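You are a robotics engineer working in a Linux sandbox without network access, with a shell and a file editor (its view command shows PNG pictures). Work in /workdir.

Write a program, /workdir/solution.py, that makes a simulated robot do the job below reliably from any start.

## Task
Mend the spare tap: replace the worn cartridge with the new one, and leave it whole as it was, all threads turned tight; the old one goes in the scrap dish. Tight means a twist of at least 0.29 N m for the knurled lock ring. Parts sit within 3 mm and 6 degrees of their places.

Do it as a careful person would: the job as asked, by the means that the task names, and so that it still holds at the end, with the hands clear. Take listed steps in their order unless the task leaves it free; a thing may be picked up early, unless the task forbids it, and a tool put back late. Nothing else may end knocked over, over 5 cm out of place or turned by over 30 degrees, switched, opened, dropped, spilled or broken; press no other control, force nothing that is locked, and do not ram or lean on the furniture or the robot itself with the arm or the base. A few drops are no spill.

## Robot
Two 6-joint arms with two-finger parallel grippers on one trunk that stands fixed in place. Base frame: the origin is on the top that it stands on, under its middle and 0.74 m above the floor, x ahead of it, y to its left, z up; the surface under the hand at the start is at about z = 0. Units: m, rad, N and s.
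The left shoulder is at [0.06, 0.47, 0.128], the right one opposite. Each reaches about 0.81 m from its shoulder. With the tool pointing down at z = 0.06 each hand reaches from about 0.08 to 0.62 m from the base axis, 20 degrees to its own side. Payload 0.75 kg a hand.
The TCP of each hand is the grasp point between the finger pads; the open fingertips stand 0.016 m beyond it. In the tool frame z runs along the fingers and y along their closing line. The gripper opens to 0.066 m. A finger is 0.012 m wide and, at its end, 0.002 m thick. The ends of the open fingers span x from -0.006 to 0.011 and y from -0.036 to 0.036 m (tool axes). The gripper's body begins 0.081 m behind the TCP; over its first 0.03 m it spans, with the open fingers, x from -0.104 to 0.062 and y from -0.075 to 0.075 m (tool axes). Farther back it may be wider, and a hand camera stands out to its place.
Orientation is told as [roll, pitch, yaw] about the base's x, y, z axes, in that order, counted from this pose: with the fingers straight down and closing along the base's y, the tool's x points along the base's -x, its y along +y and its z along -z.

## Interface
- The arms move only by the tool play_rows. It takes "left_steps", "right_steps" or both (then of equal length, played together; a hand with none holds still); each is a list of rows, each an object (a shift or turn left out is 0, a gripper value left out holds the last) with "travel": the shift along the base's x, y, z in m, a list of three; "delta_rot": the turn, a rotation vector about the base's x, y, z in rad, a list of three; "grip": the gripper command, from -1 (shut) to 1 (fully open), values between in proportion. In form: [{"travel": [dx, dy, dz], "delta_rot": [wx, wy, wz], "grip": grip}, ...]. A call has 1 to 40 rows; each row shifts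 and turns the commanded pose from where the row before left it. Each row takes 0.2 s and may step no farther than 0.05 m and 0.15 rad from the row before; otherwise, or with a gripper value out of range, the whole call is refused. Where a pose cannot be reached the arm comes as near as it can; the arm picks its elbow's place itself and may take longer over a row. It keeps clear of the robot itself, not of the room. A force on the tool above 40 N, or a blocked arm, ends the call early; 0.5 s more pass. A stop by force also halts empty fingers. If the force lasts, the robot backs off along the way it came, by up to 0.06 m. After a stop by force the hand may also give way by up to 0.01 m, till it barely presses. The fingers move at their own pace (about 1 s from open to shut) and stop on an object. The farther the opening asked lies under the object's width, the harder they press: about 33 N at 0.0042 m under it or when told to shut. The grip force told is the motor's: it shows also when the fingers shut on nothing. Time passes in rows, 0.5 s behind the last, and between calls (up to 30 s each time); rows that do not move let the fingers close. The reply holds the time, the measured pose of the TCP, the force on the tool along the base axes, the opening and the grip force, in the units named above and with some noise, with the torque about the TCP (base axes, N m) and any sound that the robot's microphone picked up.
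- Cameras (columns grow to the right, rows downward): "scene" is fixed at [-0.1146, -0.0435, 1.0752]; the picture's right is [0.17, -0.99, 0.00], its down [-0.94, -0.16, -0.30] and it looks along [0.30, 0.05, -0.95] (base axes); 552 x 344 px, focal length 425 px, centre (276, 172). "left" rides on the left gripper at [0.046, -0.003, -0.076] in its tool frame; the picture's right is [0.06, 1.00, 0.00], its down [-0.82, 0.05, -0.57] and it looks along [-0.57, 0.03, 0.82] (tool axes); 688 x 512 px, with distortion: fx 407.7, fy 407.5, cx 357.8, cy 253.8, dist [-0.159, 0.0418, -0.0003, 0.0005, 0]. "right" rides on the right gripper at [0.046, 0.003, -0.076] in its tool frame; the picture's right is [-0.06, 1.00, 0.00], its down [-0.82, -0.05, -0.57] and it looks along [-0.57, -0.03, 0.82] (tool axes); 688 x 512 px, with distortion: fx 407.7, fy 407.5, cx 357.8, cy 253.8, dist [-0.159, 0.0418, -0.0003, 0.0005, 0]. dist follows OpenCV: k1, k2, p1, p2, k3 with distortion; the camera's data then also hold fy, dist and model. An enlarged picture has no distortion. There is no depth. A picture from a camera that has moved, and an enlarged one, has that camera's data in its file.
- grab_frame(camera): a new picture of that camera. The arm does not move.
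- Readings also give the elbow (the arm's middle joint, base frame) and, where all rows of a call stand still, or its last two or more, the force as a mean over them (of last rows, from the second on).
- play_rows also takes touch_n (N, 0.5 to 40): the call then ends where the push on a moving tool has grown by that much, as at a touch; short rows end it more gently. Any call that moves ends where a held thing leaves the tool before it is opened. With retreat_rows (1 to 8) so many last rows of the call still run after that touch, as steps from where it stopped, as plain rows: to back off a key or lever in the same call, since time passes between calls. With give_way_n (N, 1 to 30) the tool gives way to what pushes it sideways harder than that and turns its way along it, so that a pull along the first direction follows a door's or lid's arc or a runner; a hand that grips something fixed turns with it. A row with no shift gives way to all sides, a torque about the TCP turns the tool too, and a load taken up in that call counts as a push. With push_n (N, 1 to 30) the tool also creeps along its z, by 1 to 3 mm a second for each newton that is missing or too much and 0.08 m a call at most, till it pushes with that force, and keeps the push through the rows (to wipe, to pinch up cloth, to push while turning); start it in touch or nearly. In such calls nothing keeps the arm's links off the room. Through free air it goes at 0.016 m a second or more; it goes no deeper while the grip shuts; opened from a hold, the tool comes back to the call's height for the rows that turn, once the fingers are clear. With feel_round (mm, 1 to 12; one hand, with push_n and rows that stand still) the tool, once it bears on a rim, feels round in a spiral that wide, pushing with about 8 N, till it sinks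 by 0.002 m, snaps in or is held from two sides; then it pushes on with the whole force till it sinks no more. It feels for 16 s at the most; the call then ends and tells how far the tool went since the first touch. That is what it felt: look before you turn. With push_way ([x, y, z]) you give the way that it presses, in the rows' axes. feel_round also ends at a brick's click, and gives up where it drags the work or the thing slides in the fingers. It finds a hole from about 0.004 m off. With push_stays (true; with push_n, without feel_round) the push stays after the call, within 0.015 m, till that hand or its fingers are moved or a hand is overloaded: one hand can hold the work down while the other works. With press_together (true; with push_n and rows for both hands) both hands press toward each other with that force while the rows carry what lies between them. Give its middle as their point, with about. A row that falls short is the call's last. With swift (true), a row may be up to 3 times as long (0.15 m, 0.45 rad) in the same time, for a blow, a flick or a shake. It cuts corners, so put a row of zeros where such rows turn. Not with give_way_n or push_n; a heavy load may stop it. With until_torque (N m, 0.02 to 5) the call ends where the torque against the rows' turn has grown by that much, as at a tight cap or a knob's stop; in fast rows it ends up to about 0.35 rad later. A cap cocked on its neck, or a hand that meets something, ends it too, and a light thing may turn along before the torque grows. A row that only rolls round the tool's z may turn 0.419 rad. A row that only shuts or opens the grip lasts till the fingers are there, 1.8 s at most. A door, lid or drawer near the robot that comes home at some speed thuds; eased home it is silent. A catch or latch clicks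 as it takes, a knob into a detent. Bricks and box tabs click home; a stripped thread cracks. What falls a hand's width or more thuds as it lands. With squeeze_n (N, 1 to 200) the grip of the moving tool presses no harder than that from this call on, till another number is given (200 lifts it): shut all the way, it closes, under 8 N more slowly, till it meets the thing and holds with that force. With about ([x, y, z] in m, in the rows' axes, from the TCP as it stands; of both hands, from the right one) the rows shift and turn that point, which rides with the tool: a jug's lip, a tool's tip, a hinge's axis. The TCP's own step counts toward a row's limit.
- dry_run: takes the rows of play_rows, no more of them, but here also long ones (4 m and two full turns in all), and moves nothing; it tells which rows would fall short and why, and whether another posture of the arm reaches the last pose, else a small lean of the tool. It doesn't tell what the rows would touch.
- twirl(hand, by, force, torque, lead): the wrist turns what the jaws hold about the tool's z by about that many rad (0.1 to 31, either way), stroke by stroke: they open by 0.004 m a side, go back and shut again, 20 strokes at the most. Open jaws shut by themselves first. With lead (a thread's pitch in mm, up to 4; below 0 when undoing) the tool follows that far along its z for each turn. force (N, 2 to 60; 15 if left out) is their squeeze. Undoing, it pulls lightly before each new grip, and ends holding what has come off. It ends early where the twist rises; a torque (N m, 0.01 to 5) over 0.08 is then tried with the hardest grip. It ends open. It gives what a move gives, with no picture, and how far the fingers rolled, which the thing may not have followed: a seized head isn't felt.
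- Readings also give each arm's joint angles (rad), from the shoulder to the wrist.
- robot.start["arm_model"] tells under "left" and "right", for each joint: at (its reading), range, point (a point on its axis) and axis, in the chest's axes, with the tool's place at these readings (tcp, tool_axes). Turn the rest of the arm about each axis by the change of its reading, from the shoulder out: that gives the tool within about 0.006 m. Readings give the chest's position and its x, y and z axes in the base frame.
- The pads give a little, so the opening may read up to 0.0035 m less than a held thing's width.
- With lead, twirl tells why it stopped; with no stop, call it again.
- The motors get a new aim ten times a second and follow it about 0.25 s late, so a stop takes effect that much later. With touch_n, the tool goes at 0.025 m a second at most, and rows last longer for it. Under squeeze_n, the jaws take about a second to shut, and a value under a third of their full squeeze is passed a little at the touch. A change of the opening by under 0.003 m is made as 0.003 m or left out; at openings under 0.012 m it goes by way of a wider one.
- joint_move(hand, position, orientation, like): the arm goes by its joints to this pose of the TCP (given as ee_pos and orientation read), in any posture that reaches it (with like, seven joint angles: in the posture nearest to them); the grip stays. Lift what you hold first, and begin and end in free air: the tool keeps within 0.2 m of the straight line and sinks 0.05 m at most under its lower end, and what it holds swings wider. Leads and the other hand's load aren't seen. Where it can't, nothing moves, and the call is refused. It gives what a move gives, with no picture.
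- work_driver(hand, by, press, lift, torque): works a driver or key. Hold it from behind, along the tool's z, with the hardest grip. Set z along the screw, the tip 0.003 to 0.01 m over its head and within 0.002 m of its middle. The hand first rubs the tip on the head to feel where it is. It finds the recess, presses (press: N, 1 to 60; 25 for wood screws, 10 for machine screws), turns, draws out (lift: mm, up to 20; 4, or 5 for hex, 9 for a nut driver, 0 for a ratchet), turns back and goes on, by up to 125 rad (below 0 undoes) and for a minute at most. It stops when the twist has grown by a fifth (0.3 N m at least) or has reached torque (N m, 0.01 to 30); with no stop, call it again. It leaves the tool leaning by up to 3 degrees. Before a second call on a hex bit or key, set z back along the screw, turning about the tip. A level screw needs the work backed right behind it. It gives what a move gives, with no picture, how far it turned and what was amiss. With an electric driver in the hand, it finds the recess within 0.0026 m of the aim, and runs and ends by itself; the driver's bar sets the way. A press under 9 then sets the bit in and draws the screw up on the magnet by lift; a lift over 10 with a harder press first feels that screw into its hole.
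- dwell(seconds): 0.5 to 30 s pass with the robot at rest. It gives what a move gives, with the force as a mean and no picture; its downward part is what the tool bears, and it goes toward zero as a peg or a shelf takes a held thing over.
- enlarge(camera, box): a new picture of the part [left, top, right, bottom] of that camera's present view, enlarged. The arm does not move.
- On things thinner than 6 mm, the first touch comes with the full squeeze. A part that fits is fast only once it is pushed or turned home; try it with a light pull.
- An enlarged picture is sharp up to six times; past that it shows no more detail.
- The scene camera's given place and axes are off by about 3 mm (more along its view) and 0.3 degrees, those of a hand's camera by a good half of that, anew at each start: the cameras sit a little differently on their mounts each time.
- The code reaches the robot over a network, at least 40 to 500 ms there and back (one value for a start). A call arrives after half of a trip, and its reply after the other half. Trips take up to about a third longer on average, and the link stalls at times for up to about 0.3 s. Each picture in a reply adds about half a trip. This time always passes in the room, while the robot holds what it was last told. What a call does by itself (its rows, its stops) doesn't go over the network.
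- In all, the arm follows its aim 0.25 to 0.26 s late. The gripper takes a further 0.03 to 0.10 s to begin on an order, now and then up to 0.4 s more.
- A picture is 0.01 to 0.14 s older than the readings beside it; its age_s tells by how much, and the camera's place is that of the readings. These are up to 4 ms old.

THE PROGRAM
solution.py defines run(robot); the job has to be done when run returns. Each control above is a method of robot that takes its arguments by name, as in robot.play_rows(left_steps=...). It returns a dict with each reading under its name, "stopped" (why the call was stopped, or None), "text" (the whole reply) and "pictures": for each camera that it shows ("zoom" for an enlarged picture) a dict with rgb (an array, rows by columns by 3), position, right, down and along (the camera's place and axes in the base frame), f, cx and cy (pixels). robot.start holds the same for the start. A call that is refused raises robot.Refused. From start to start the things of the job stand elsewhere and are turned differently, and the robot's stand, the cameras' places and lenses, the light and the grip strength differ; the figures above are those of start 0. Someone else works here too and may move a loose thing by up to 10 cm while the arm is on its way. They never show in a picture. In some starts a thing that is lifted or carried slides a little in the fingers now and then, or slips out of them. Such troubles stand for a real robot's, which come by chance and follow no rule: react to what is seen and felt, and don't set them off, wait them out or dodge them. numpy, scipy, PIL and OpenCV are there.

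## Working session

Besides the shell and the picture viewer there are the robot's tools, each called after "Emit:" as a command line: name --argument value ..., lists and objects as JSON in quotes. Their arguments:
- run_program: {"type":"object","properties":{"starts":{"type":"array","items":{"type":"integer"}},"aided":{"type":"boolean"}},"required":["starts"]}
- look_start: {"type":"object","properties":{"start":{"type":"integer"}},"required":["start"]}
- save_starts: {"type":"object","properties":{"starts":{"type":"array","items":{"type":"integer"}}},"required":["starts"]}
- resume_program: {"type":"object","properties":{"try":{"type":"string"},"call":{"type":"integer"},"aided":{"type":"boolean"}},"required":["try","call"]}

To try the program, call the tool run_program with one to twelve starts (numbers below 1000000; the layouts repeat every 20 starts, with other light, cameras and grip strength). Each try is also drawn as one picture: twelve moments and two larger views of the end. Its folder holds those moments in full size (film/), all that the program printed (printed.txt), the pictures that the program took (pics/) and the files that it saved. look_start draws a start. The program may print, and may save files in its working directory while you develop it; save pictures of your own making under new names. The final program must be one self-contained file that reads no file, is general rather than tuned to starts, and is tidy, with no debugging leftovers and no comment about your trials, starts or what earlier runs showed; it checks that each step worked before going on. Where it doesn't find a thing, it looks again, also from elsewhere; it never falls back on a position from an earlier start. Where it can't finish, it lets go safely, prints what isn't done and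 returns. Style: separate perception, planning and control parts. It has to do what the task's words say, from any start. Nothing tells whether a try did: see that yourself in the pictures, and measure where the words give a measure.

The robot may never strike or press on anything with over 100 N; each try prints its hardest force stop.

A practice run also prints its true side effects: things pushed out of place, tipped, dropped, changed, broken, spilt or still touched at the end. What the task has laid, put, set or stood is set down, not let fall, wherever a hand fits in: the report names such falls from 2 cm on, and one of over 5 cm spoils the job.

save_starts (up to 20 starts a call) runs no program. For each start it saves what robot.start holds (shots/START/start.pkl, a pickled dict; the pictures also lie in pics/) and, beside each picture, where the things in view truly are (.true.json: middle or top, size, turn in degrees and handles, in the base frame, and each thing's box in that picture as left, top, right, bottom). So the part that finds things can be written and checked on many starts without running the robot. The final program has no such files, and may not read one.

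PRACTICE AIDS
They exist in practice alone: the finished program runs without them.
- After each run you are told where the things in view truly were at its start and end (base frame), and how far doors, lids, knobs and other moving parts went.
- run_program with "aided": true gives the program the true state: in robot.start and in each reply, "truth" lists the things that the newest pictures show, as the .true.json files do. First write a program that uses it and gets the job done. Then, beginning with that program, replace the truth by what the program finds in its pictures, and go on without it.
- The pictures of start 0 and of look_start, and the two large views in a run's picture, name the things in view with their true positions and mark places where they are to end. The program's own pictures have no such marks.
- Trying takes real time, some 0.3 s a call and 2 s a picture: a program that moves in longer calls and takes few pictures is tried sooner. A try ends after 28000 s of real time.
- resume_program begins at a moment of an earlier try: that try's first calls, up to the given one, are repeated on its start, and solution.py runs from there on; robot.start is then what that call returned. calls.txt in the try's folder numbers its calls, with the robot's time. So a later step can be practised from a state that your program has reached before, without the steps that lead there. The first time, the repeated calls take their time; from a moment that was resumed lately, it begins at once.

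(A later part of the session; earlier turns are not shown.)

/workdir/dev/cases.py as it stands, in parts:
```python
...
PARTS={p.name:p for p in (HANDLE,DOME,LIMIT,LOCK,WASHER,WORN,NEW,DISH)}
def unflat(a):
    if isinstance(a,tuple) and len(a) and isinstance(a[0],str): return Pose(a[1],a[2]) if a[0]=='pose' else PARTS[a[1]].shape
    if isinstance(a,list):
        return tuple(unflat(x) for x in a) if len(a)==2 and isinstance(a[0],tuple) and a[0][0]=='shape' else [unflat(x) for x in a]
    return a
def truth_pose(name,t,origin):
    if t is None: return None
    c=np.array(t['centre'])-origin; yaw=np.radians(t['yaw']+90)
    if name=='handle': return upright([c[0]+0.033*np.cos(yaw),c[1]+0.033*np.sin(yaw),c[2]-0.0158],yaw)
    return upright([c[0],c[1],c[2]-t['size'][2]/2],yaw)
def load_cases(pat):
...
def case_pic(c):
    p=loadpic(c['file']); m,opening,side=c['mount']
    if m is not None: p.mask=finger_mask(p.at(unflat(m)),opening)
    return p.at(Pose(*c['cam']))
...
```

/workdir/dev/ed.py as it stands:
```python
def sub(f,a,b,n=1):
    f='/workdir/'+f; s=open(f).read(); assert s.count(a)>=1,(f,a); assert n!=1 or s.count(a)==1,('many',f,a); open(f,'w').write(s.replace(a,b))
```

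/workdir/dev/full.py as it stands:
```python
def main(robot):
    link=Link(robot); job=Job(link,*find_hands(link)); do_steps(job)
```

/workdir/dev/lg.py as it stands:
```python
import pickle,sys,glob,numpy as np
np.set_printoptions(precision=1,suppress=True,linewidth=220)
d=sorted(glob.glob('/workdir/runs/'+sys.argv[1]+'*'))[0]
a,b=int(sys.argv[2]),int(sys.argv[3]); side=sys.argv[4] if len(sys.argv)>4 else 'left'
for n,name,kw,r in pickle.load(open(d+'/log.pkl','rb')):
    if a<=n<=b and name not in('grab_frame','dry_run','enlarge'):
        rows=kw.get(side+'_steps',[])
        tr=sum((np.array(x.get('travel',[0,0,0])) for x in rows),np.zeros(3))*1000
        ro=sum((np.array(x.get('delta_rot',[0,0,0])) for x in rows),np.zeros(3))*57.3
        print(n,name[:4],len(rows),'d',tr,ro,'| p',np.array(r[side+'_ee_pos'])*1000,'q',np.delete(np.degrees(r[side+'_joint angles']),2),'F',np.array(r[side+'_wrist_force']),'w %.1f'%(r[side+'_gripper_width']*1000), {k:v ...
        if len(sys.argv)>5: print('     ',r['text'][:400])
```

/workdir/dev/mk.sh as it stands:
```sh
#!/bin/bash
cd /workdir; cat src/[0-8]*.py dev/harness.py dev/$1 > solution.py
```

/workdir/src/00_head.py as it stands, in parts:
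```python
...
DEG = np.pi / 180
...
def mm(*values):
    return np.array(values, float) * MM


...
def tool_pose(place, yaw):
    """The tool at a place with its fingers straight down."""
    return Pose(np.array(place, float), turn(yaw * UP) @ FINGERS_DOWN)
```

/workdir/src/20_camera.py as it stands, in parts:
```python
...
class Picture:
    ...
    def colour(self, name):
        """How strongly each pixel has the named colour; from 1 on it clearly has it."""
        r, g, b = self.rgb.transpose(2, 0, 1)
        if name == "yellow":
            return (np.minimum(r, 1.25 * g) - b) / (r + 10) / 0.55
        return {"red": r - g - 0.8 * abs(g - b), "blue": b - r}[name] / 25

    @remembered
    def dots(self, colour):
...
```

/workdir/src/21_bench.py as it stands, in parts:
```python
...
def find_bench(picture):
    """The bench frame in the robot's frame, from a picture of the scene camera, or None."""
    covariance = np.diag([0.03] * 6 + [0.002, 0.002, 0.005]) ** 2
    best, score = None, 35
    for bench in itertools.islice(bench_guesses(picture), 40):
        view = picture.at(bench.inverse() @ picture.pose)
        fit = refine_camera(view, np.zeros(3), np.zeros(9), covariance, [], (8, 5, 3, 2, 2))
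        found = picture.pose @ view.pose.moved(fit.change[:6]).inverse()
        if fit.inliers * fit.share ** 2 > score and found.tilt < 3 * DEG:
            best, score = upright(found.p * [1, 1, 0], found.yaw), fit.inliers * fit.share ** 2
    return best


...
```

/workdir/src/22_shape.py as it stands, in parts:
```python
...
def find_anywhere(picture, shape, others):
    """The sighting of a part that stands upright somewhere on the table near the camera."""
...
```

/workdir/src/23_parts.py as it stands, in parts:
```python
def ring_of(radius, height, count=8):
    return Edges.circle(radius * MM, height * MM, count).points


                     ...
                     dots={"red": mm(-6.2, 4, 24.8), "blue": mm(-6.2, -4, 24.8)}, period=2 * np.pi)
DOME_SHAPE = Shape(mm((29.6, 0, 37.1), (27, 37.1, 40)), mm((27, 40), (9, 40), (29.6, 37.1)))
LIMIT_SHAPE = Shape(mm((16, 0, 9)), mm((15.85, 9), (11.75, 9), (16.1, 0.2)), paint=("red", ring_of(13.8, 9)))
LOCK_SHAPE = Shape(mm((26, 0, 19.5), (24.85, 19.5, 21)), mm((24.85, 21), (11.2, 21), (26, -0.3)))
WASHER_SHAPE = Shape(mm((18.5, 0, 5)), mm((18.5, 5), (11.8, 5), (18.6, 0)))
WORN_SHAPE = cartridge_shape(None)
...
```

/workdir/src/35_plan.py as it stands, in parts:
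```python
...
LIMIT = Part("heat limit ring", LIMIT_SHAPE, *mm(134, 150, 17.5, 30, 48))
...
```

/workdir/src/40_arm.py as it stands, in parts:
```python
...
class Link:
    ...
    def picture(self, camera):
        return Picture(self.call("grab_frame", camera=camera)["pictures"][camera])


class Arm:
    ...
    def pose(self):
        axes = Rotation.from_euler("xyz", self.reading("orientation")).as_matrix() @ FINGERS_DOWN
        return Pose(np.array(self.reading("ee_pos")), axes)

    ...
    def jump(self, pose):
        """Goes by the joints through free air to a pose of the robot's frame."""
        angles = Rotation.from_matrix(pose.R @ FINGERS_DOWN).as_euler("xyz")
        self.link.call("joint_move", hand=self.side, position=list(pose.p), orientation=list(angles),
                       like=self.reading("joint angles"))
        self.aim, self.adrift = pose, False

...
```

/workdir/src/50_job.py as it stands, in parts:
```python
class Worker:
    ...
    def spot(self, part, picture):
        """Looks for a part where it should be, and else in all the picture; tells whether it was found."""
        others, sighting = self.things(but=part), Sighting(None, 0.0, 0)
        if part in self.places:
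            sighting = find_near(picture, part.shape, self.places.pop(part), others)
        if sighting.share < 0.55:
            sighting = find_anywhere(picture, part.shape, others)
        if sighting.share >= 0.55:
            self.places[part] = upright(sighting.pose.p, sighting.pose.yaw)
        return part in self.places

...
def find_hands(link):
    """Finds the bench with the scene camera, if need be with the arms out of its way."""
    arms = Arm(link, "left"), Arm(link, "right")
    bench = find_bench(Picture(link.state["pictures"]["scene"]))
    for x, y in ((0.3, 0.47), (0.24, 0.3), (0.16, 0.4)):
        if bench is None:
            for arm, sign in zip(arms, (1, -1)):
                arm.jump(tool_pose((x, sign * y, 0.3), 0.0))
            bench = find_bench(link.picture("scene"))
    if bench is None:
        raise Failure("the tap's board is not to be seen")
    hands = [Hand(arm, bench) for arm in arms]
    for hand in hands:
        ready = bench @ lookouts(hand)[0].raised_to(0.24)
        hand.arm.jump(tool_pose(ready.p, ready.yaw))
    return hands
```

```bash
cd /workdir; python - <<'E'
exec(open('dev/ed.py').read())
sub('src/20_camera.py','''            return (np.minimum(r, 1.25 * g) - b) / (r + 10) / 0.55
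''','''            return (np.minimum(r, 1.25 * g) - b) / (r + 10) / 0.55
        if name == "grey":
            return 2 - abs(r - b) / (r + 10) / 0.3
''')
sub('src/23_parts.py','mm((27, 40), (9, 40), (29.6, 37.1)))','mm((27, 40), (9, 40), (29.6, 37.1)),\n                   paint=("grey", ring_of(18, 40)))')
sub('src/23_parts.py','mm((24.85, 21), (11.2, 21), (26, -0.3)))','mm((24.85, 21), (11.2, 21), (26, -0.3)),\n                   paint=("yellow", ring_of(21, 21)))')
sub('src/23_parts.py','mm((18.5, 5), (11.8, 5), (18.6, 0)))','mm((18.5, 5), (11.8, 5), (18.6, 0)), paint=("grey", ring_of(15, 5)))')
sub('src/23_parts.py','(11.75, 9)','(11.55, 9)')
sub('src/50_job.py','''        if sighting.share < 0.55:
            sighting = find_anywhere(picture, part.shape, others)
        if sighting.share >= 0.55:
''','''        if sighting.share < (0.35 if part is LIMIT else 0.5):
            sighting = find_anywhere(picture, part.shape, others)
            if sighting.share < 0.55 or sighting.inliers < 35:
                return False
        if sighting.share:
''')
sub('src/50_job.py','''    for x, y in ((0.3, 0.47), (0.24, 0.3), (0.16, 0.4)):
        if bench is None:
            for arm, sign in zip(arms, (1, -1)):
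                arm.jump(tool_pose((x, sign * y, 0.3), 0.0))
            bench = find_bench(link.picture("scene"))
''','''    for x, y in ((0.3, 0.4), (0.2, 0.3)):
        if bench is None:
            for arm, sign in zip(arms, (1, -1)):
                arm.jump(tool_pose((x, sign * y, 0.3), -sign * np.pi / 2))
        for camera in ("scene", "right", "left"):
            bench = bench or find_bench(link.picture(camera))
''')
sub('src/21_bench.py','found.tilt < 3 * DEG','found.tilt < 8 * DEG')
E
cat > dev/c3.py <<'E'
exec(open('/workdir/dev/cases.py').read())
# re-run recorded cases, report changes
for c in load_cases(sys.argv[1]):
    if len(sys.argv)>2 and sys.argv[2] not in c['part']: continue
    p=case_pic(c); a=unflat(c['args']); s=globals()[c['kind']](p,PARTS[c['part']].shape,*a)
    t=truth_pose(c['part'],c['truth'],c['origin'])
    if abs(s.share-c['share'])>0.02 or len(sys.argv)>2: print(c['run'],c['n'],c['kind'],c['part'],round(c['share'],2),'->',round(s.share,2),s.inliers,t and s.pose and (s.pose.p-t.p)*1000)
E
python dev/c3.py 029; dev/mk.sh full.py
```

```text
029_start0 40 find_near heat limit ring 0.7 -> 0.61 63 [-0.09  0.15  0.75]
029_start0 46 find_held heat limit ring 0.77 -> 0.74 64 [-0.02  0.74  1.31]
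029_start0 53 find_near heat limit ring 0.75 -> 0.79 89 [-0.49  0.16 -0.36]
029_start0 241 find_near heat limit ring 0.75 -> 0.78 87 [-0.44  0.05 -0.17]
029_start0 248 find_held heat limit ring 0.8 -> 0.71 61 [ 0.08 -0.04  1.42]
029_start0 256 find_near heat limit ring 0.68 -> 0.61 49 [ 0.34 -0.55  0.61]
029_start2 39 find_near heat limit ring 0.43 -> 0.47 49 [-0.53  0.44  0.65]
029_start3 40 find_near heat limit ring 0.72 -> 0.59 60 [-0.61  0.55  0.68]
029_start3 46 find_held heat limit ring 0.84 -> 0.78 69 [0.11 0.67 1.1 ]
029_start3 52 find_near heat limit ring 0.76 -> 0.71 80 [ 0.42  0.52 -0.41]
029_start3 229 find_near heat limit ring 0.75 -> 0.68 76 [-0.71 -0.18 -0.31]
029_start3 234 find_held heat limit ring 0.8 -> 0.75 65 [-0.24  0.17  1.99]
029_start3 247 find_near heat limit ring 0.61 -> 0.4 32 [-0.54 -1.77  0.46]
```

```bash
cd /workdir; sed -i 's/(11.55, 9)/(11.9, 9)/' src/23_parts.py; python dev/c3.py 029 limit;  sed -i 's/(11.9, 9)/(11.8, 9)/' src/23_parts.py; dev/mk.sh full.py
```

```text
029_start0 40 find_near heat limit ring 0.7 -> 0.74 77 [-0.01 -0.19  0.71]
029_start0 46 find_held heat limit ring 0.77 -> 0.7 62 [-0.04  0.63  0.82]
029_start0 53 find_near heat limit ring 0.75 -> 0.75 85 [-0.32  0.25 -0.37]
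029_start0 241 find_near heat limit ring 0.75 -> 0.71 80 [-0.27  0.19 -0.13]
029_start0 248 find_held heat limit ring 0.8 -> 0.77 68 [ 0.06 -0.14  1.02]
029_start0 256 find_near heat limit ring 0.68 -> 0.69 56 [ 0.51 -0.55  0.65]
029_start2 39 find_near heat limit ring 0.43 -> 0.66 70 [-0.71  0.32  0.72]
029_start2 39 find_anywhere heat limit ring 0.67 -> 0.67 12 [  16.57   -4.11 -117.11]
029_start2 41 find_near heat limit ring 0.0 -> 0.0 0 [  10.57  -10.11 -117.11]
029_start2 41 find_anywhere heat limit ring 0.0 -> 0.0 0 [ -18.97  -11.19 -117.1 ]
029_start2 43 find_anywhere heat limit ring 0.0 -> 0.0 0 None
029_start2 45 find_anywhere heat limit ring 0.0 -> 0.0 0 None
029_start2 47 find_anywhere heat limit ring 0.0 -> 0.0 0 None
029_start2 49 find_anywhere heat limit ring 0.0 -> 0.0 0 [  14.67  -96.54 -117.1 ]
029_start3 40 find_near heat limit ring 0.72 -> 0.71 75 [-0.45  0.4   0.74]
029_start3 46 find_held heat limit ring 0.84 -> 0.75 67 [0.11 0.51 0.59]
029_start3 52 find_near heat limit ring 0.76 -> 0.77 87 [ 0.46  0.68 -0.36]
029_start3 229 find_near heat limit ring 0.75 -> 0.78 88 [-0.57 -0.05 -0.22]
029_start3 234 find_held heat limit ring 0.8 -> 0.74 65 [-0.15 -0.08  1.29]
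029_start3 247 find_near heat limit ring 0.61 -> 0.77 59 [-0.33  0.38  0.79]
```

Emit:
run_program --starts '[1,2,4,5,6,7]' --aided true

```text
start 1: the program ran to its end; ended at 202 s after 91 calls; force stops 0; side effects: none; picture: runs/031_start1/film.png
truly, at the start (base frame, m): new cartridge middle [0.268, -0.155, 0.047], turned -60.0 degrees; cover dome middle [0.223, 0.03, 0.129], turned -90.0 degrees; tap handle middle [0.19, 0.03, 0.168], turned -90.0 degrees; scrap dish inside top [0.255, -0.251, 0.013], turned 4.0 degrees; tap stand middle [0.231, 0.003, 0.065], turned -90.0 degrees; scrap dish middle [0.255, -0.251, 0.022], turned 4.0 degrees; tap leaflet middle [0.439, -0.063, 0.133], turned -91.0 degrees; tap parts board middle [0.208, 0.03, 0.01], turned -90.0 degrees; yellow t-shirt middle [0.369, -0.507, 0.037], its own corners (two of the hem, then the upper outer ends) [[0.373, -0.586, 0.006], [0.365, -0.514, 0.006], [0.467, -0.458, 0.006], [0.292, -0.562, 0.006]], the middle of its top edge [0.392, -0.423, 0.01], 21% lying open; washing basket middle [0.378, -0.51, 0.04], turned 0.0 degrees; filter leaflet middle [0.667, 0.03, 0.133], turned -90.0 degrees
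truly, at the end (base frame, m): new cartridge middle [0.268, -0.155, 0.047], turned -60.0 degrees; heat limit ring middle [0.269, 0.245, 0.023], turned -90.0 degrees; knurled lock ring middle [0.223, 0.03, 0.129], turned -174.0 degrees; cover dome middle [0.188, 0.265, 0.029], turned -90.0 degrees; tap handle middle [0.175, 0.196, 0.025], turned -90.0 degrees; worn cartridge middle [0.223, 0.03, 0.128], turned -90.0 degrees; scrap dish inside top [0.255, -0.251, 0.013], turned 4.0 degrees; tap stand middle [0.231, 0.003, 0.065], turned -90.0 degrees; scrap dish middle [0.255, -0.251, 0.022], turned 4.0 degrees; tap parts board middle [0.208, 0.03, 0.01], turned -90.0 degrees; yellow t-shirt middle [0.369, -0.507, 0.037], its own corners (two of the hem, then the upper outer ends) [[0.373, -0.586, 0.006], [0.365, -0.514, 0.006], [0.467, -0.458, 0.006], [0.292, -0.562, 0.006]], the middle of its top edge [0.392, -0.423, 0.01], 21% lying open; tap leaflet middle [0.439, -0.063, 0.133], turned -91.0 degrees; washing basket middle [0.378, -0.51, 0.04], turned 0.0 degrees

start 2: the program ran to its end; ended at 737 s after 294 calls; force stops 0; side effects: none; picture: runs/031_start2/film.png
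truly, at the start (base frame, m): new cartridge middle [0.268, -0.155, 0.047], turned -60.0 degrees; cover dome middle [0.223, 0.03, 0.129], turned -90.0 degrees; tap handle middle [0.19, 0.03, 0.168], turned -90.0 degrees; scrap dish inside top [0.168, -0.245, 0.013], turned -90.0 degrees; tap stand middle [0.231, 0.003, 0.065], turned -90.0 degrees; tap leaflet middle [0.439, -0.011, 0.133], turned -93.0 degrees; tap parts board middle [0.208, 0.03, 0.01], turned -90.0 degrees; scrap dish middle [0.168, -0.245, 0.022], turned -90.0 degrees; yellow t-shirt middle [0.369, -0.507, 0.037], its own corners (two of the hem, then the upper outer ends) [[0.373, -0.586, 0.006], [0.365, -0.514, 0.006], [0.467, -0.458, 0.006], [0.292, -0.562, 0.006]], the middle of its top edge [0.392, -0.423, 0.01], 21% lying open; washing basket middle [0.378, -0.51, 0.04], turned 0.0 degrees; filter leaflet middle [0.667, 0.03, 0.133], turned -90.0 degrees
truly, at the end (base frame, m): cover dome middle [0.223, 0.031, 0.129], turned -90.0 degrees; tap handle middle [0.19, 0.031, 0.168], turned -90.0 degrees; worn cartridge middle [0.168, -0.244, 0.051], turned -90.0 degrees; scrap dish inside top [0.168, -0.245, 0.013], turned -90.0 degrees; scrap dish middle [0.168, -0.245, 0.022], turned -90.0 degrees; yellow t-shirt middle [0.369, -0.507, 0.037], its own corners (two of the hem, then the upper outer ends) [[0.373, -0.586, 0.006], [0.365, -0.514, 0.006], [0.467, -0.458, 0.006], [0.292, -0.562, 0.006]], the middle of its top edge [0.392, -0.423, 0.01], 21% lying open; washing basket middle [0.378, -0.51, 0.04], turned 0.0 degrees; tap stand middle [0.23, 0.004, 0.065], turned -90.0 degrees; tap leaflet middle [0.439, -0.011, 0.133], turned -93.0 degrees; tap parts board middle [0.208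, 0.03, 0.01], turned -90.0 degrees; trap leaflet middle [0.667, 0.462, 0.133], turned -90.0 degrees

start 4: the program ran to its end; ended at 675 s after 315 calls; force stops 0; side effects: none; picture: runs/031_start4/film.png
truly, at the start (base frame, m): new cartridge middle [0.268, -0.155, 0.047], turned -60.0 degrees; cover dome middle [0.223, 0.03, 0.129], turned -90.0 degrees; tap handle middle [0.19, 0.03, 0.168], turned -90.0 degrees; scrap dish inside top [0.168, -0.245, 0.013], turned -90.0 degrees; tap stand middle [0.231, 0.003, 0.065], turned -90.0 degrees; tap leaflet middle [0.435, -0.03, 0.133], turned -93.0 degrees; tap parts board middle [0.208, 0.03, 0.01], turned -90.0 degrees; scrap dish middle [0.168, -0.245, 0.022], turned -90.0 degrees; yellow t-shirt middle [0.369, -0.507, 0.037], its own corners (two of the hem, then the upper outer ends) [[0.373, -0.586, 0.006], [0.365, -0.514, 0.006], [0.467, -0.458, 0.006], [0.292, -0.562, 0.006]], the middle of its top edge [0.392, -0.423, 0.01], 21% lying open; filter leaflet middle [0.667, 0.03, 0.133], turned -90.0 degrees; washing basket middle [0.378, -0.51, 0.04], turned 0.0 degrees
truly, at the end (base frame, m): cover dome middle [0.223, 0.029, 0.129], turned -90.0 degrees; tap handle middle [0.19, 0.029, 0.168], turned -90.0 degrees; worn cartridge middle [0.168, -0.245, 0.051], turned -89.0 degrees; scrap dish inside top [0.168, -0.245, 0.013], turned -90.0 degrees; scrap dish middle [0.168, -0.245, 0.022], turned -90.0 degrees; yellow t-shirt middle [0.369, -0.507, 0.037], its own corners (two of the hem, then the upper outer ends) [[0.373, -0.586, 0.006], [0.365, -0.514, 0.006], [0.467, -0.458, 0.006], [0.292, -0.562, 0.006]], the middle of its top edge [0.392, -0.423, 0.01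], 21% lying open; washing basket middle [0.378, -0.51, 0.04], turned 0.0 degrees; tap leaflet middle [0.435, -0.03, 0.133], turned -93.0 degrees; tap stand middle [0.231, 0.002, 0.065], turned -90.0 degrees; tap parts board middle [0.208, 0.03, 0.01], turned -90.0 degrees; trap leaflet middle [0.667, 0.462, 0.133], turned -90.0 degrees

start 5: the program ran to its end; ended at 677 s after 316 calls; force stops 0; side effects: none; picture: runs/031_start5/film.png
truly, at the start (base frame, m): new cartridge middle [0.268, -0.155, 0.047], turned -60.0 degrees; cover dome middle [0.223, 0.03, 0.129], turned -90.0 degrees; tap handle middle [0.19, 0.03, 0.168], turned -90.0 degrees; scrap dish inside top [0.168, -0.245, 0.013], turned -90.0 degrees; tap stand middle [0.231, 0.003, 0.065], turned -90.0 degrees; tap leaflet middle [0.444, -0.041, 0.133], turned -86.0 degrees; tap parts board middle [0.208, 0.03, 0.01], turned -90.0 degrees; scrap dish middle [0.168, -0.245, 0.022], turned -90.0 degrees; yellow t-shirt middle [0.369, -0.507, 0.037], its own corners (two of the hem, then the upper outer ends) [[0.373, -0.586, 0.006], [0.365, -0.514, 0.006], [0.467, -0.458, 0.006], [0.292, -0.562, 0.006]], the middle of its top edge [0.392, -0.423, 0.01], 21% lying open; washing basket middle [0.378, -0.51, 0.04], turned 0.0 degrees; filter leaflet middle [0.667, 0.03, 0.133], turned -90.0 degrees
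truly, at the end (base frame, m): cover dome middle [0.223, 0.03, 0.129], turned -90.0 degrees; tap handle middle [0.19, 0.03, 0.168], turned -90.0 degrees; worn cartridge middle [0.169, -0.248, 0.051], turned -90.0 degrees; scrap dish inside top [0.168, -0.245, 0.013], turned -90.0 degrees; scrap dish middle [0.168, -0.245, 0.022], turned -90.0 degrees; yellow t-shirt middle [0.369, -0.507, 0.037], its own corners (two of the hem, then the upper outer ends) [[0.373, -0.586, 0.006], [0.365, -0.514, 0.006], [0.467, -0.458, 0.006], [0.292, -0.562, 0.006]], the middle of its top edge [0.392, -0.423, 0.01], 21% lying open; washing basket middle [0.378, -0.51, 0.04], turned 0.0 degrees; tap leaflet middle [0.444, -0.041, 0.133], turned -86.0 degrees; tap stand middle [0.231, 0.003, 0.065], turned -90.0 degrees; tap parts board middle [0.208, 0.03, 0.01], turned -90.0 degrees; trap leaflet middle [0.667, 0.462, 0.133], turned -90.0 degrees

start 6: the program ran to its end; ended at 668 s after 287 calls; force stops 0; side effects: none; picture: runs/031_start6/film.png
truly, at the start (base frame, m): new cartridge middle [0.268, -0.155, 0.047], turned -60.0 degrees; cover dome middle [0.223, 0.03, 0.129], turned -90.0 degrees; tap handle middle [0.19, 0.03, 0.168], turned -90.0 degrees; scrap dish inside top [0.238, -0.248, 0.013], turned -8.0 degrees; tap stand middle [0.231, 0.003, 0.065], turned -90.0 degrees; tap leaflet middle [0.437, 0.048, 0.133], turned -94.0 degrees; scrap dish middle [0.238, -0.248, 0.022], turned -8.0 degrees; tap parts board middle [0.208, 0.03, 0.01], turned -90.0 degrees; yellow t-shirt middle [0.369, -0.507, 0.037], its own corners (two of the hem, then the upper outer ends) [[0.373, -0.586, 0.006], [0.365, -0.514, 0.006], [0.467, -0.458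, 0.006], [0.292, -0.562, 0.006]], the middle of its top edge [0.392, -0.423, 0.01], 21% lying open; washing basket middle [0.378, -0.51, 0.04], turned 0.0 degrees; filter leaflet middle [0.667, 0.03, 0.133], turned -90.0 degrees
truly, at the end (base frame, m): cover dome middle [0.223, 0.029, 0.129], turned -91.0 degrees; tap handle middle [0.19, 0.03, 0.168], turned -90.0 degrees; worn cartridge middle [0.239, -0.244, 0.05], turned -90.0 degrees; scrap dish inside top [0.238, -0.248, 0.013], turned -8.0 degrees; scrap dish middle [0.238, -0.248, 0.022], turned -8.0 degrees; yellow t-shirt middle [0.369, -0.507, 0.037], its own corners (two of the hem, then the upper outer ends) [[0.373, -0.586, 0.006], [0.365, -0.514, 0.006], [0.467, -0.458, 0.006], [0.292, -0.562, 0.006]], the middle of its top edge [0.392, -0.423, 0.01], 21% lying open; washing basket middle [0.378, -0.51, 0.04], turned 0.0 degrees; tap stand middle [0.231, 0.003, 0.065], turned -90.0 degrees; tap parts board middle [0.208, 0.03, 0.01], turned -90.0 degrees; tap leaflet middle [0.437, 0.048, 0.133], turned -94.0 degrees; trap leaflet middle [0.667, 0.462, 0.133], turned -90.0 degrees

start 7: the program ran to its end; ended at 808 s after 302 calls; force stops 0; side effects: none; picture: runs/031_start7/film.png
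truly, at the start (base frame, m): new cartridge middle [0.268, -0.155, 0.047], turned -60.0 degrees; cover dome middle [0.223, 0.03, 0.129], turned -90.0 degrees; tap handle middle [0.19, 0.03, 0.168], turned -90.0 degrees; scrap dish inside top [0.168, -0.245, 0.013], turned -90.0 degrees; tap stand middle [0.231, 0.003, 0.065], turned -90.0 degrees; tap leaflet middle [0.424, -0.016, 0.133], turned -90.0 degrees; tap parts board middle [0.208, 0.03, 0.01], turned -90.0 degrees; scrap dish middle [0.168, -0.245, 0.022], turned -90.0 degrees; yellow t-shirt middle [0.369, -0.507, 0.037], its own corners (two of the hem, then the upper outer ends) [[0.373, -0.586, 0.006], [0.365, -0.514, 0.006], [0.467, -0.458, 0.006], [0.292, -0.562, 0.006]], the middle of its top edge [0.392, -0.423, 0.01], 21% lying open; washing basket middle [0.378, -0.51, 0.04], turned 0.0 degrees; filter leaflet middle [0.667, 0.03, 0.133], turned -90.0 degrees
truly, at the end (base frame, m): cover dome middle [0.224, 0.031, 0.129], turned -90.0 degrees; tap handle middle [0.19, 0.031, 0.168], turned -91.0 degrees; worn cartridge middle [0.167, -0.245, 0.051], turned -90.0 degrees; scrap dish inside top [0.168, -0.245, 0.013], turned -90.0 degrees; scrap dish middle [0.168, -0.245, 0.022], turned -90.0 degrees; yellow t-shirt middle [0.369, -0.507, 0.037], its own corners (two of the hem, then the upper outer ends) [[0.373, -0.586, 0.006], [0.365, -0.514, 0.006], [0.467, -0.458, 0.006], [0.292, -0.562, 0.006]], the middle of its top edge [0.392, -0.423, 0.01], 21% lying open; washing basket middle [0.378, -0.51, 0.04], turned 0.0 degrees; tap leaflet middle [0.424, -0.016, 0.133], turned -90.0 degrees; tap stand middle [0.231, 0.003, 0.065], turned -90.0 degrees; tap parts board middle [0.208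, 0.03, 0.01], turned -90.0 degrees; trap leaflet middle [0.667, 0.462, 0.133], turned -90.0 degrees
```

```bash
cd /workdir; python dev/sm.py 031; cat runs/031_start1/printed.txt | head
```

```text
##### 031_start1
== 4 take off the lock ring (call 48, t 102)
 [70: 225 T-0.01 w49.0]    pull False x1 w 49.0 grip 32.0
  ! 79 stopped in row 6 (left hand): the held thing left the tool; the commanded pose is now the measured one
Trying again: the left hand was stopped on its way.
Trying again: the lock ring is not in the fingers.
    anywhere lock ring 0.00 0  TRUE [  0.    0.  118.5] yaw -84.0  tilt 0
    anywhere lock ring 0.41 24 [ -2.2 -81.5  17.2] err [  -2.2  -81.5 -101.3] (yaw -84)
    anywhere lock ring 0.33 21 [  20.9 -113.8    8.6] err [  20.9 -113.8 -109.9] (yaw -84)
Traceback (most recent call last):
line 1668, in run; line 1672, in main; line 1653, in do_steps; line 1517, in do; line 1461, in take_off; line 1360, in transfer; line 1243, in approach; line 1237, in search; <run_path>.Failure: the lock ring is not to be found


##### 031_start2
== 1 take off the handle (call 6, t 15)
    held handle 0.69 58 [-19.9 167.7  49.2] err [-2.9  0.7  2. ] 0.3 slide [ 3.5  0.1 -1.6  0.   3.7 -0. ]
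    held handle 0.74 62 [-15.8 165.5  48.9] err [-1.8  0.1  3.7] 1.2 truetilt 4 slide [ 0.3 -0.  -0.4 -0.   0.1 -0.2]
== 4 take off the lock ring (call 52, t 127)
 [75: 224 T-0.01 w49.6]    pull False x1 w 49.6 grip 32.8
== DONE (call 294, t 737)
handle [-33.   1. 168.] -90.0 0 | dome [  0.   1. 129.] -90.0 0 | ring [  0.   0. 138.] -90.0 0 | ring [  0.   1. 123.] -54.0 0 | ring [  0.   0. 128.] -91.0 0 | cartridge [ -55. -274.   51.] -90.0 0 | cartridge [  0.   1. 128.] -91.0 0 | dish [ -55. -275.   22.] -90.0 0 | 
##### 031_start4
== 8 fit the new cartridge (call 128, t 274)
    lower False calls 138-144 miss [-0.3 -0.2 14.1  0.2 -0.1 -0.1] F [ -4. -11.  -7.]
Trying again: the new cartridge does not go down.
== 14 put back the handle (call 290, t 621)
    held handle 0.57 55 [  1.9  -0.7 172.3] err [ 0.9  0.9 -2.9] 0.1 slide [-0.9  0.3  2.6 -0.2  2.1  1.4]
== DONE (call 315, t 674)
handle [-33.  -1. 168.] -90.0 0 | dome [  0.  -1. 129.] -90.0 0 | ring [  0.  -1. 138.] -90.0 0 | ring [  0.  -1. 123.] 81.0 0 | ring [  0.  -1. 128.] -91.0 0 | cartridge [ -55. -275.   51.] -89.0 0 | cartridge [  0.  -1. 128.] -91.0 0 | dish [ -55. -275.   22.] -90.0 0 | 
##### 031_start5
== 1 take off the handle (call 6, t 14)
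    held handle 0.72 64 [-15.8 164.8  50.1] err [-2.8  0.8  1.9] 0.5 slide [ 3.5  0.2 -1.7  0.3  3.7 -0.2]
== 7 put the worn cartridge in the scrap dish (call 104, t 229)
Trying again: the fingers do not get round the worn cartridge.
    near scrap dish 0.94 116 [ -55.3 -277.7    8.4] err [-0.3 -2.7 -1.1] -0.2
== 8 fit the new cartridge (call 127, t 276)
    lower False calls 141-146 miss [-0.7 -0.5 27.6  0.4 -0.2 -0. ] F [ -4. -12.  -7.]
Trying again: the new cartridge does not go down.
== 11 put back the lock ring (call 182, t 388)
    held lock ring 0.91 105 [ -0.7  -0.1 174.2] err [-0.7 -0.1  0.7] (yaw -122) truetilt 3 slide [-0.6  0.1  1.2 -0.3  2.4  0.1]
== DONE (call 316, t 677)
handle [-33.   0. 168.] -90.0 0 | dome [  0.   0. 129.] -90.0 0 | ring [  0.   0. 138.] -90.0 0 | ring [  0.   1. 123.] 81.0 0 | ring [  0.   0. 128.] -91.0 0 | cartridge [ -54. -278.   51.] -90.0 0 | cartridge [  0.   0. 128.] -89.0 0 | dish [ -55. -275.   22.] -90.0 0 | 
##### 031_start6
== 4 take off the lock ring (call 50, t 114)
 [71: 224 T-0.02 w48.8]    pull False x1 w 48.8 grip 27.7
== 6 find the new cartridge and the dish (call 101, t 241)
    anywhere scrap dish 0.45 111 [  13.8 -289.4    2.6] err [ -1.2 -11.4  -6.9] -0.4
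== 13 put back the cover dome (call 238, t 556)
    near cover dome 0.09 16 [-40.1 233.4   9.1] err [-32.1 -16.6   0.1] (yaw -1)
== DONE (call 287, t 668)
handle [-33.   0. 168.] -90.0 0 | dome [  0.  -1. 129.] -91.0 0 | ring [  1.  -1. 138.] -90.0 0 | ring [  0.   0. 123.] -44.0 0 | ring [  0.  -1. 128.] -91.0 0 | cartridge [  16. -274.   50.] -90.0 0 | cartridge [  0.   0. 128.] -91.0 0 | dish [  15. -278.   22.] -8.0 0 | 
##### 031_start7
== 1 take off the handle (call 6, t 16)
    held handle 0.72 61 [-18.2 166.1  51.8] err [-2.1  1.7  2.6] 1.0 slide [ 3.4  0.2 -3.6 -0.   4.3 -0.2]
== 4 take off the lock ring (call 56, t 146)
 [79: 224 T-0.03 w49.2]    pull False x1 w 49.2 grip 29.9
== 8 fit the new cartridge (call 133, t 358)
    held new cartridge 0.82 79 [  0.6   0.4 126.9] err [-0.4  1.4 -2.6] 0.8 slide [-0.5 -0.3  2.1  0.1  1.3 -1. ]
== DONE (call 302, t 808)
handle [-33.   1. 168.] -91.0 0 | dome [  1.   1. 129.] -90.0 0 | ring [  0.   1. 138.] -90.0 0 | ring [  0.   1. 123.] -1.0 0 | ring [  1.   0. 128.] -91.0 0 | cartridge [ -56. -275.   51.] -90.0 0 | cartridge [  1.   1. 128.] -92.0 0 | dish [ -55. -275.   22.] -90.0 0 | 
```

```bash
cd /workdir; sed -n '/^== 4/,$p' runs/031_start1/notes.txt | cut -c1-200 | head -40; python dev/lg.py 031_start1 73 82 left t | cut -c1-420
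```

```text
== 4 take off the lock ring (call 48, t 102)
  look 50 l at [ -1   0 191] 121 0.82 inn [-0.4  0.3  0.2] st [-0.3 -0.1  0.1]
    near lock ring 0.81 96 [ -0.4   0.1 113. ] err [-0.4  0.1  0.5] (yaw -0)
 [54: 56 T-0.07 w49.0] [55: 169 T-0.07 w49.0]
 [59: 224 T-0.11 w50.0]
 [63: 224 T-0.11 w49.0]
 [66: 224 T-0.02 w50.0]
 [70: 225 T-0.01 w49.0]    pull False x1 w 49.0 grip 32.0

 [76: 224 T-0.02 w50.0]    pull True x1 w 50.0 grip 32.4
    pull True x1 w 50.0 grip 32.8
  ! 79 stopped in row 6 (left hand): the held thing left the tool; the commanded pose is now the measured one
Trying again: the left hand was stopped on its way.
Trying again: the lock ring is not in the fingers.
  look 85 l at [ 19 325 188] 89 0.95 inn [ 0.4 -0.4 -0.1] st [-0.1 -0.7  0. ]
    anywhere lock ring 0.00 0  TRUE [  0.    0.  118.5] yaw -84.0  tilt 0
  look 87 l at [ -1 222 209] 63 0.76 inn [-0.   0.3 -0. ] st [-0.3 -0.8  0. ]
    anywhere lock ring 0.41 24 [ -2.2 -81.5  17.2] err [  -2.2  -81.5 -101.3] (yaw -84)
  look 89 l at [111 399 170] 75 0.99 inn [-0.3 -0.9 -0.7] st [-0.4 -0.9  0. ]
    anywhere lock ring 0.00 0  
  look 91 l at [  0 110 216] 87 0.83 inn [ 0.1 -0.1  0.9] st [-0.4 -0.6 -0. ]
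    anywhere lock ring 0.33 21 [  20.9 -113.8    8.6] err [  20.9 -113.8 -109.9] (yaw -84)
Traceback (most recent call last):
  File "solution.py", line 1668, in run
    try: main(SPY)
         ~~~~^^^^^
  File "solution.py", line 1672, in main
    link=Link(robot); job=Job(link,*find_hands(link)); do_steps(job)
                                                       ~~~~~~~~^^^^^
  File "solution.py", line 1653, in do_steps
    print(f'== {i} {name} (call {SPY.n}, t {SPY.t:.0f})'); job.do(*step)
                                                           ~~~~~~^^^^^^^
  File "solution.py", line 1517, in do
    if step(hand, *parts):
       ~~~~^^^^^^^^^^^^^^
  File "solution.py", line 1461, in take_off
    return self.transfer(hand, part, lambda picture: rest, lambda place: place.p[1] > TAP_ZONE)
           ~~~~~~~~~~~~~^^^^^^^^^^^^^^^^^^^^^^^^^^^^^^^^^^^^^^^^^^^^^^^^^^^^^^^^^^^^^^^^^^^^^^^
  File "solution.py", line 1360, in transfer
    grasp = self.approach(hand, part)
73 play 6 d [ 0.5 -1.3 -2. ] [-0.5  0.1  0.1] | p [217.3  21.4 135.7] q [ 71.6  23.   75.8  -2.2  79.3 -75.6] F [-0.1  3.6 -2.6] w 66.0 {}
      t: 163.9
left_ee_pos: [0.2173, 0.0214, 0.1357]
left_orientation: [0.042, 0.028, -2.575]
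left_wrist_force: [-0.1, 3.6, -2.6]
left_ft_torque: [-0.31, -0.14, -0.05]
left_gripper_width: 0.066
left_finger_force: 0.0
left_joint angles: [1.25, 0.401, 0.0, 1.323, -0.038, 1.384, -1.319]
left_elbow: [0.1139, 0.3071, 0.3812]
right_ee_pos: [0.2499, -0.2982, 0.2367]
right_orientation: [0.011, 0.007, 1.573]
rig
74 play 5 d [ 0.4 -0.4  0.4] [-0.1  0.  -0.1] | p [217.4  20.4 136.5] q [ 71.5  23.   75.7  -2.   79.1 -75.7] F [ 1.5 -7.3  1.3] w 66.0 {}
      t: 165.5
left_ee_pos: [0.2174, 0.0204, 0.1365]
left_orientation: [0.047, 0.022, -2.572]
left_wrist_force: [1.5, -7.3, 1.3]
left_ft_torque: [0.31, 0.02, 0.06]
left_gripper_width: 0.066
left_finger_force: 0.0
left_joint angles: [1.248, 0.401, 0.0, 1.321, -0.035, 1.381, -1.321]
left_elbow: [0.115, 0.307, 0.3812]
right_ee_pos: [0.2499, -0.2982, 0.2367]
right_orientation: [0.011, 0.007, 1.573]
right_wr
75 play 2 d [-0.4 -0.1  0.2] [-0.1  0.   0.2] | p [217.4  20.3 136.7] q [ 71.5  23.   75.6  -2.   79.1 -75.7] F [-1.5  5.2 -0.9] w 50.0 {}
      t: 167.4
left_ee_pos: [0.2174, 0.0203, 0.1367]
left_orientation: [0.047, 0.022, -2.572]
left_wrist_force: [-1.5, 5.2, -0.9]
left_ft_torque: [-0.27, -0.15, -0.03]
left_gripper_width: 0.05
left_finger_force: 32.8
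left_joint angles: [1.248, 0.401, 0.0, 1.319, -0.035, 1.381, -1.321]
left_elbow: [0.115, 0.307, 0.3812]
right_ee_pos: [0.2499, -0.2982, 0.2367]
right_orientation: [0.011, 0.007, 1.573]
righ
76 play 10 d [0. 0. 0.] [-11.9  12.7 224.3] | p [218.6  21.4 136.9] q [ 71.3  22.9  75.6  -1.9  79.3 148.5] F [ 2.  -3.9  0.7] w 50.0 {}
      t: 170.1
left_ee_pos: [0.2186, 0.0214, 0.1369]
left_orientation: [-0.047, 0.014, 1.342]
left_wrist_force: [2.0, -3.9, 0.7]
left_ft_torque: [-0.03, -0.15, -0.02]
left_gripper_width: 0.05
left_finger_force: 32.8
left_joint angles: [1.244, 0.4, 0.0, 1.319, -0.033, 1.384, 2.592]
left_elbow: [0.115, 0.307, 0.3812]
right_ee_pos: [0.2499, -0.2982, 0.2367]
right_orientation: [0.011, 0.007, 1.573]
right_wr
77 play 6 d [1.2 1.1 4.4] [ 0.2  0.  -0.6] | p [218.7  21.  141. ] q [ 71.3  22.8  75.   -1.9  79.9 148.6] F [ 1.3 -6.  -1. ] w 50.0 {}
      t: 172.0
left_ee_pos: [0.2187, 0.021, 0.141]
left_orientation: [-0.049, 0.016, 1.344]
left_wrist_force: [1.3, -6.0, -1.0]
left_ft_torque: [-0.08, -0.05, -0.01]
left_gripper_width: 0.05
left_finger_force: 32.4
left_joint angles: [1.244, 0.398, 0.0, 1.309, -0.033, 1.395, 2.594]
left_elbow: [0.115, 0.308, 0.382]
right_ee_pos: [0.2499, -0.2982, 0.2367]
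right_orientation: [0.011, 0.007, 1.573]
right_wr
78 play 6 d [ 0.1 -0.3  4.1] [-0.1 -0.1  0.1] | p [219.2  21.3 145.4] q [ 71.3  22.8  74.3  -1.9  80.8 148.5] F [-1.3  2.  -3.3] w 50.0 {}
      t: 173.8
left_ee_pos: [0.2192, 0.0213, 0.1454]
left_orientation: [-0.049, 0.014, 1.344]
left_wrist_force: [-1.3, 2.0, -3.3]
left_ft_torque: [-0.29, -0.14, 0.01]
left_gripper_width: 0.05
left_finger_force: 32.8
left_joint angles: [1.244, 0.398, 0.0, 1.297, -0.033, 1.41, 2.592]
left_elbow: [0.115, 0.308, 0.382]
right_ee_pos: [0.2499, -0.2982, 0.2367]
right_orientation: [0.011, 0.007, 1.573]
right_wr
79 play 11 d [-0.8  1.6 47.1] [ 0.  -0.1  0.2] | p [219.2  20.5 188.5] q [ 71.4  22.   67.2  -2.1  88.2 148.5] F [  3.  -10.1   4.9] w 0.0 {'stopped': 'stopped in row 6 (left hand): the held thing left the tool; the commanded pose is now the measured one'}
      t: 176.0
left_ee_pos: [0.2192, 0.0205, 0.1885]
left_orientation: [-0.054, 0.019, 1.346]
left_wrist_force: [3.0, -10.1, 4.9]
left_ft_torque: [0.29, 0.08, -0.02]
left_gripper_width: 0.0
left_finger_force: 23.4
left_joint angles: [1.246, 0.384, 0.0, 1.173, -0.037, 1.539, 2.592]
left_elbow: [0.1142, 0.311, 0.384]
right_ee_pos: [0.2499, -0.2982, 0.2367]
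right_orientation: [0.011, 0.007, 1.573]
right_wr
80 play 6 d [-0.   0.1  3.8] [-0.  0.  0.] | p [218.9  20.8 191. ] q [ 71.4  22.   66.7  -2.1  88.8 148.5] F [-1.4  4.  -2.7] w 0.0 {}
      t: 177.8
left_ee_pos: [0.2189, 0.0208, 0.191]
left_orientation: [-0.054, 0.019, 1.346]
left_wrist_force: [-1.4, 4.0, -2.7]
left_ft_torque: [0.02, -0.01, 0.04]
left_gripper_width: 0.0
left_finger_force: 23.1
left_joint angles: [1.246, 0.384, 0.0, 1.164, -0.037, 1.55, 2.592]
left_elbow: [0.1142, 0.311, 0.384]
right_ee_pos: [0.2499, -0.2982, 0.2367]
right_orientation: [0.011, 0.007, 1.573]
right_wris
81 join 0 d [0. 0. 0.] [0. 0. 0.] | p [218.9  20.8 191. ] q [ 71.4  22.   66.7  -2.1  88.8 148.5] F [ 2.1 -2.9 -1.3] w 0.0 {}
      t: 178.7
left_ee_pos: [0.2189, 0.0208, 0.191]
left_orientation: [-0.054, 0.019, 1.346]
left_wrist_force: [2.1, -2.9, -1.3]
left_ft_torque: [-0.19, -0.06, -0.02]
left_gripper_width: 0.0
left_finger_force: 23.4
left_joint angles: [1.246, 0.384, 0.0, 1.164, -0.037, 1.55, 2.592]
left_elbow: [0.1142, 0.311, 0.384]
right_ee_pos: [0.2499, -0.2982, 0.2367]
right_orientation: [0.011, 0.007, 1.573]
right_wr
82 play 31 d [ -39.4  303.9 -126.2] [  12.2   -8.9 -169.9] | p [178.6 328.   75.9] q [ 52.2 -27.4 146.7  -2.3  58.4 -40.3] F [ 0.5  0.1 -3. ] w 0.0 {}
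      t: 185.5
left_ee_pos: [0.1786, 0.328, 0.0759]
left_orientation: [0.054, -0.011, -1.634]
left_wrist_force: [0.5, 0.1, -3.0]
left_ft_torque: [-0.24, -0.21, -0.03]
left_gripper_width: 0.0
left_finger_force: 23.5
left_joint angles: [0.911, -0.478, 0.0, 2.56, -0.04, 1.019, -0.703]
left_elbow: [0.0079, 0.5372, 0.4222]
right_ee_pos: [0.2499, -0.2982, 0.2367]
right_orientation: [0.011, 0.007, 1.573]
right
```

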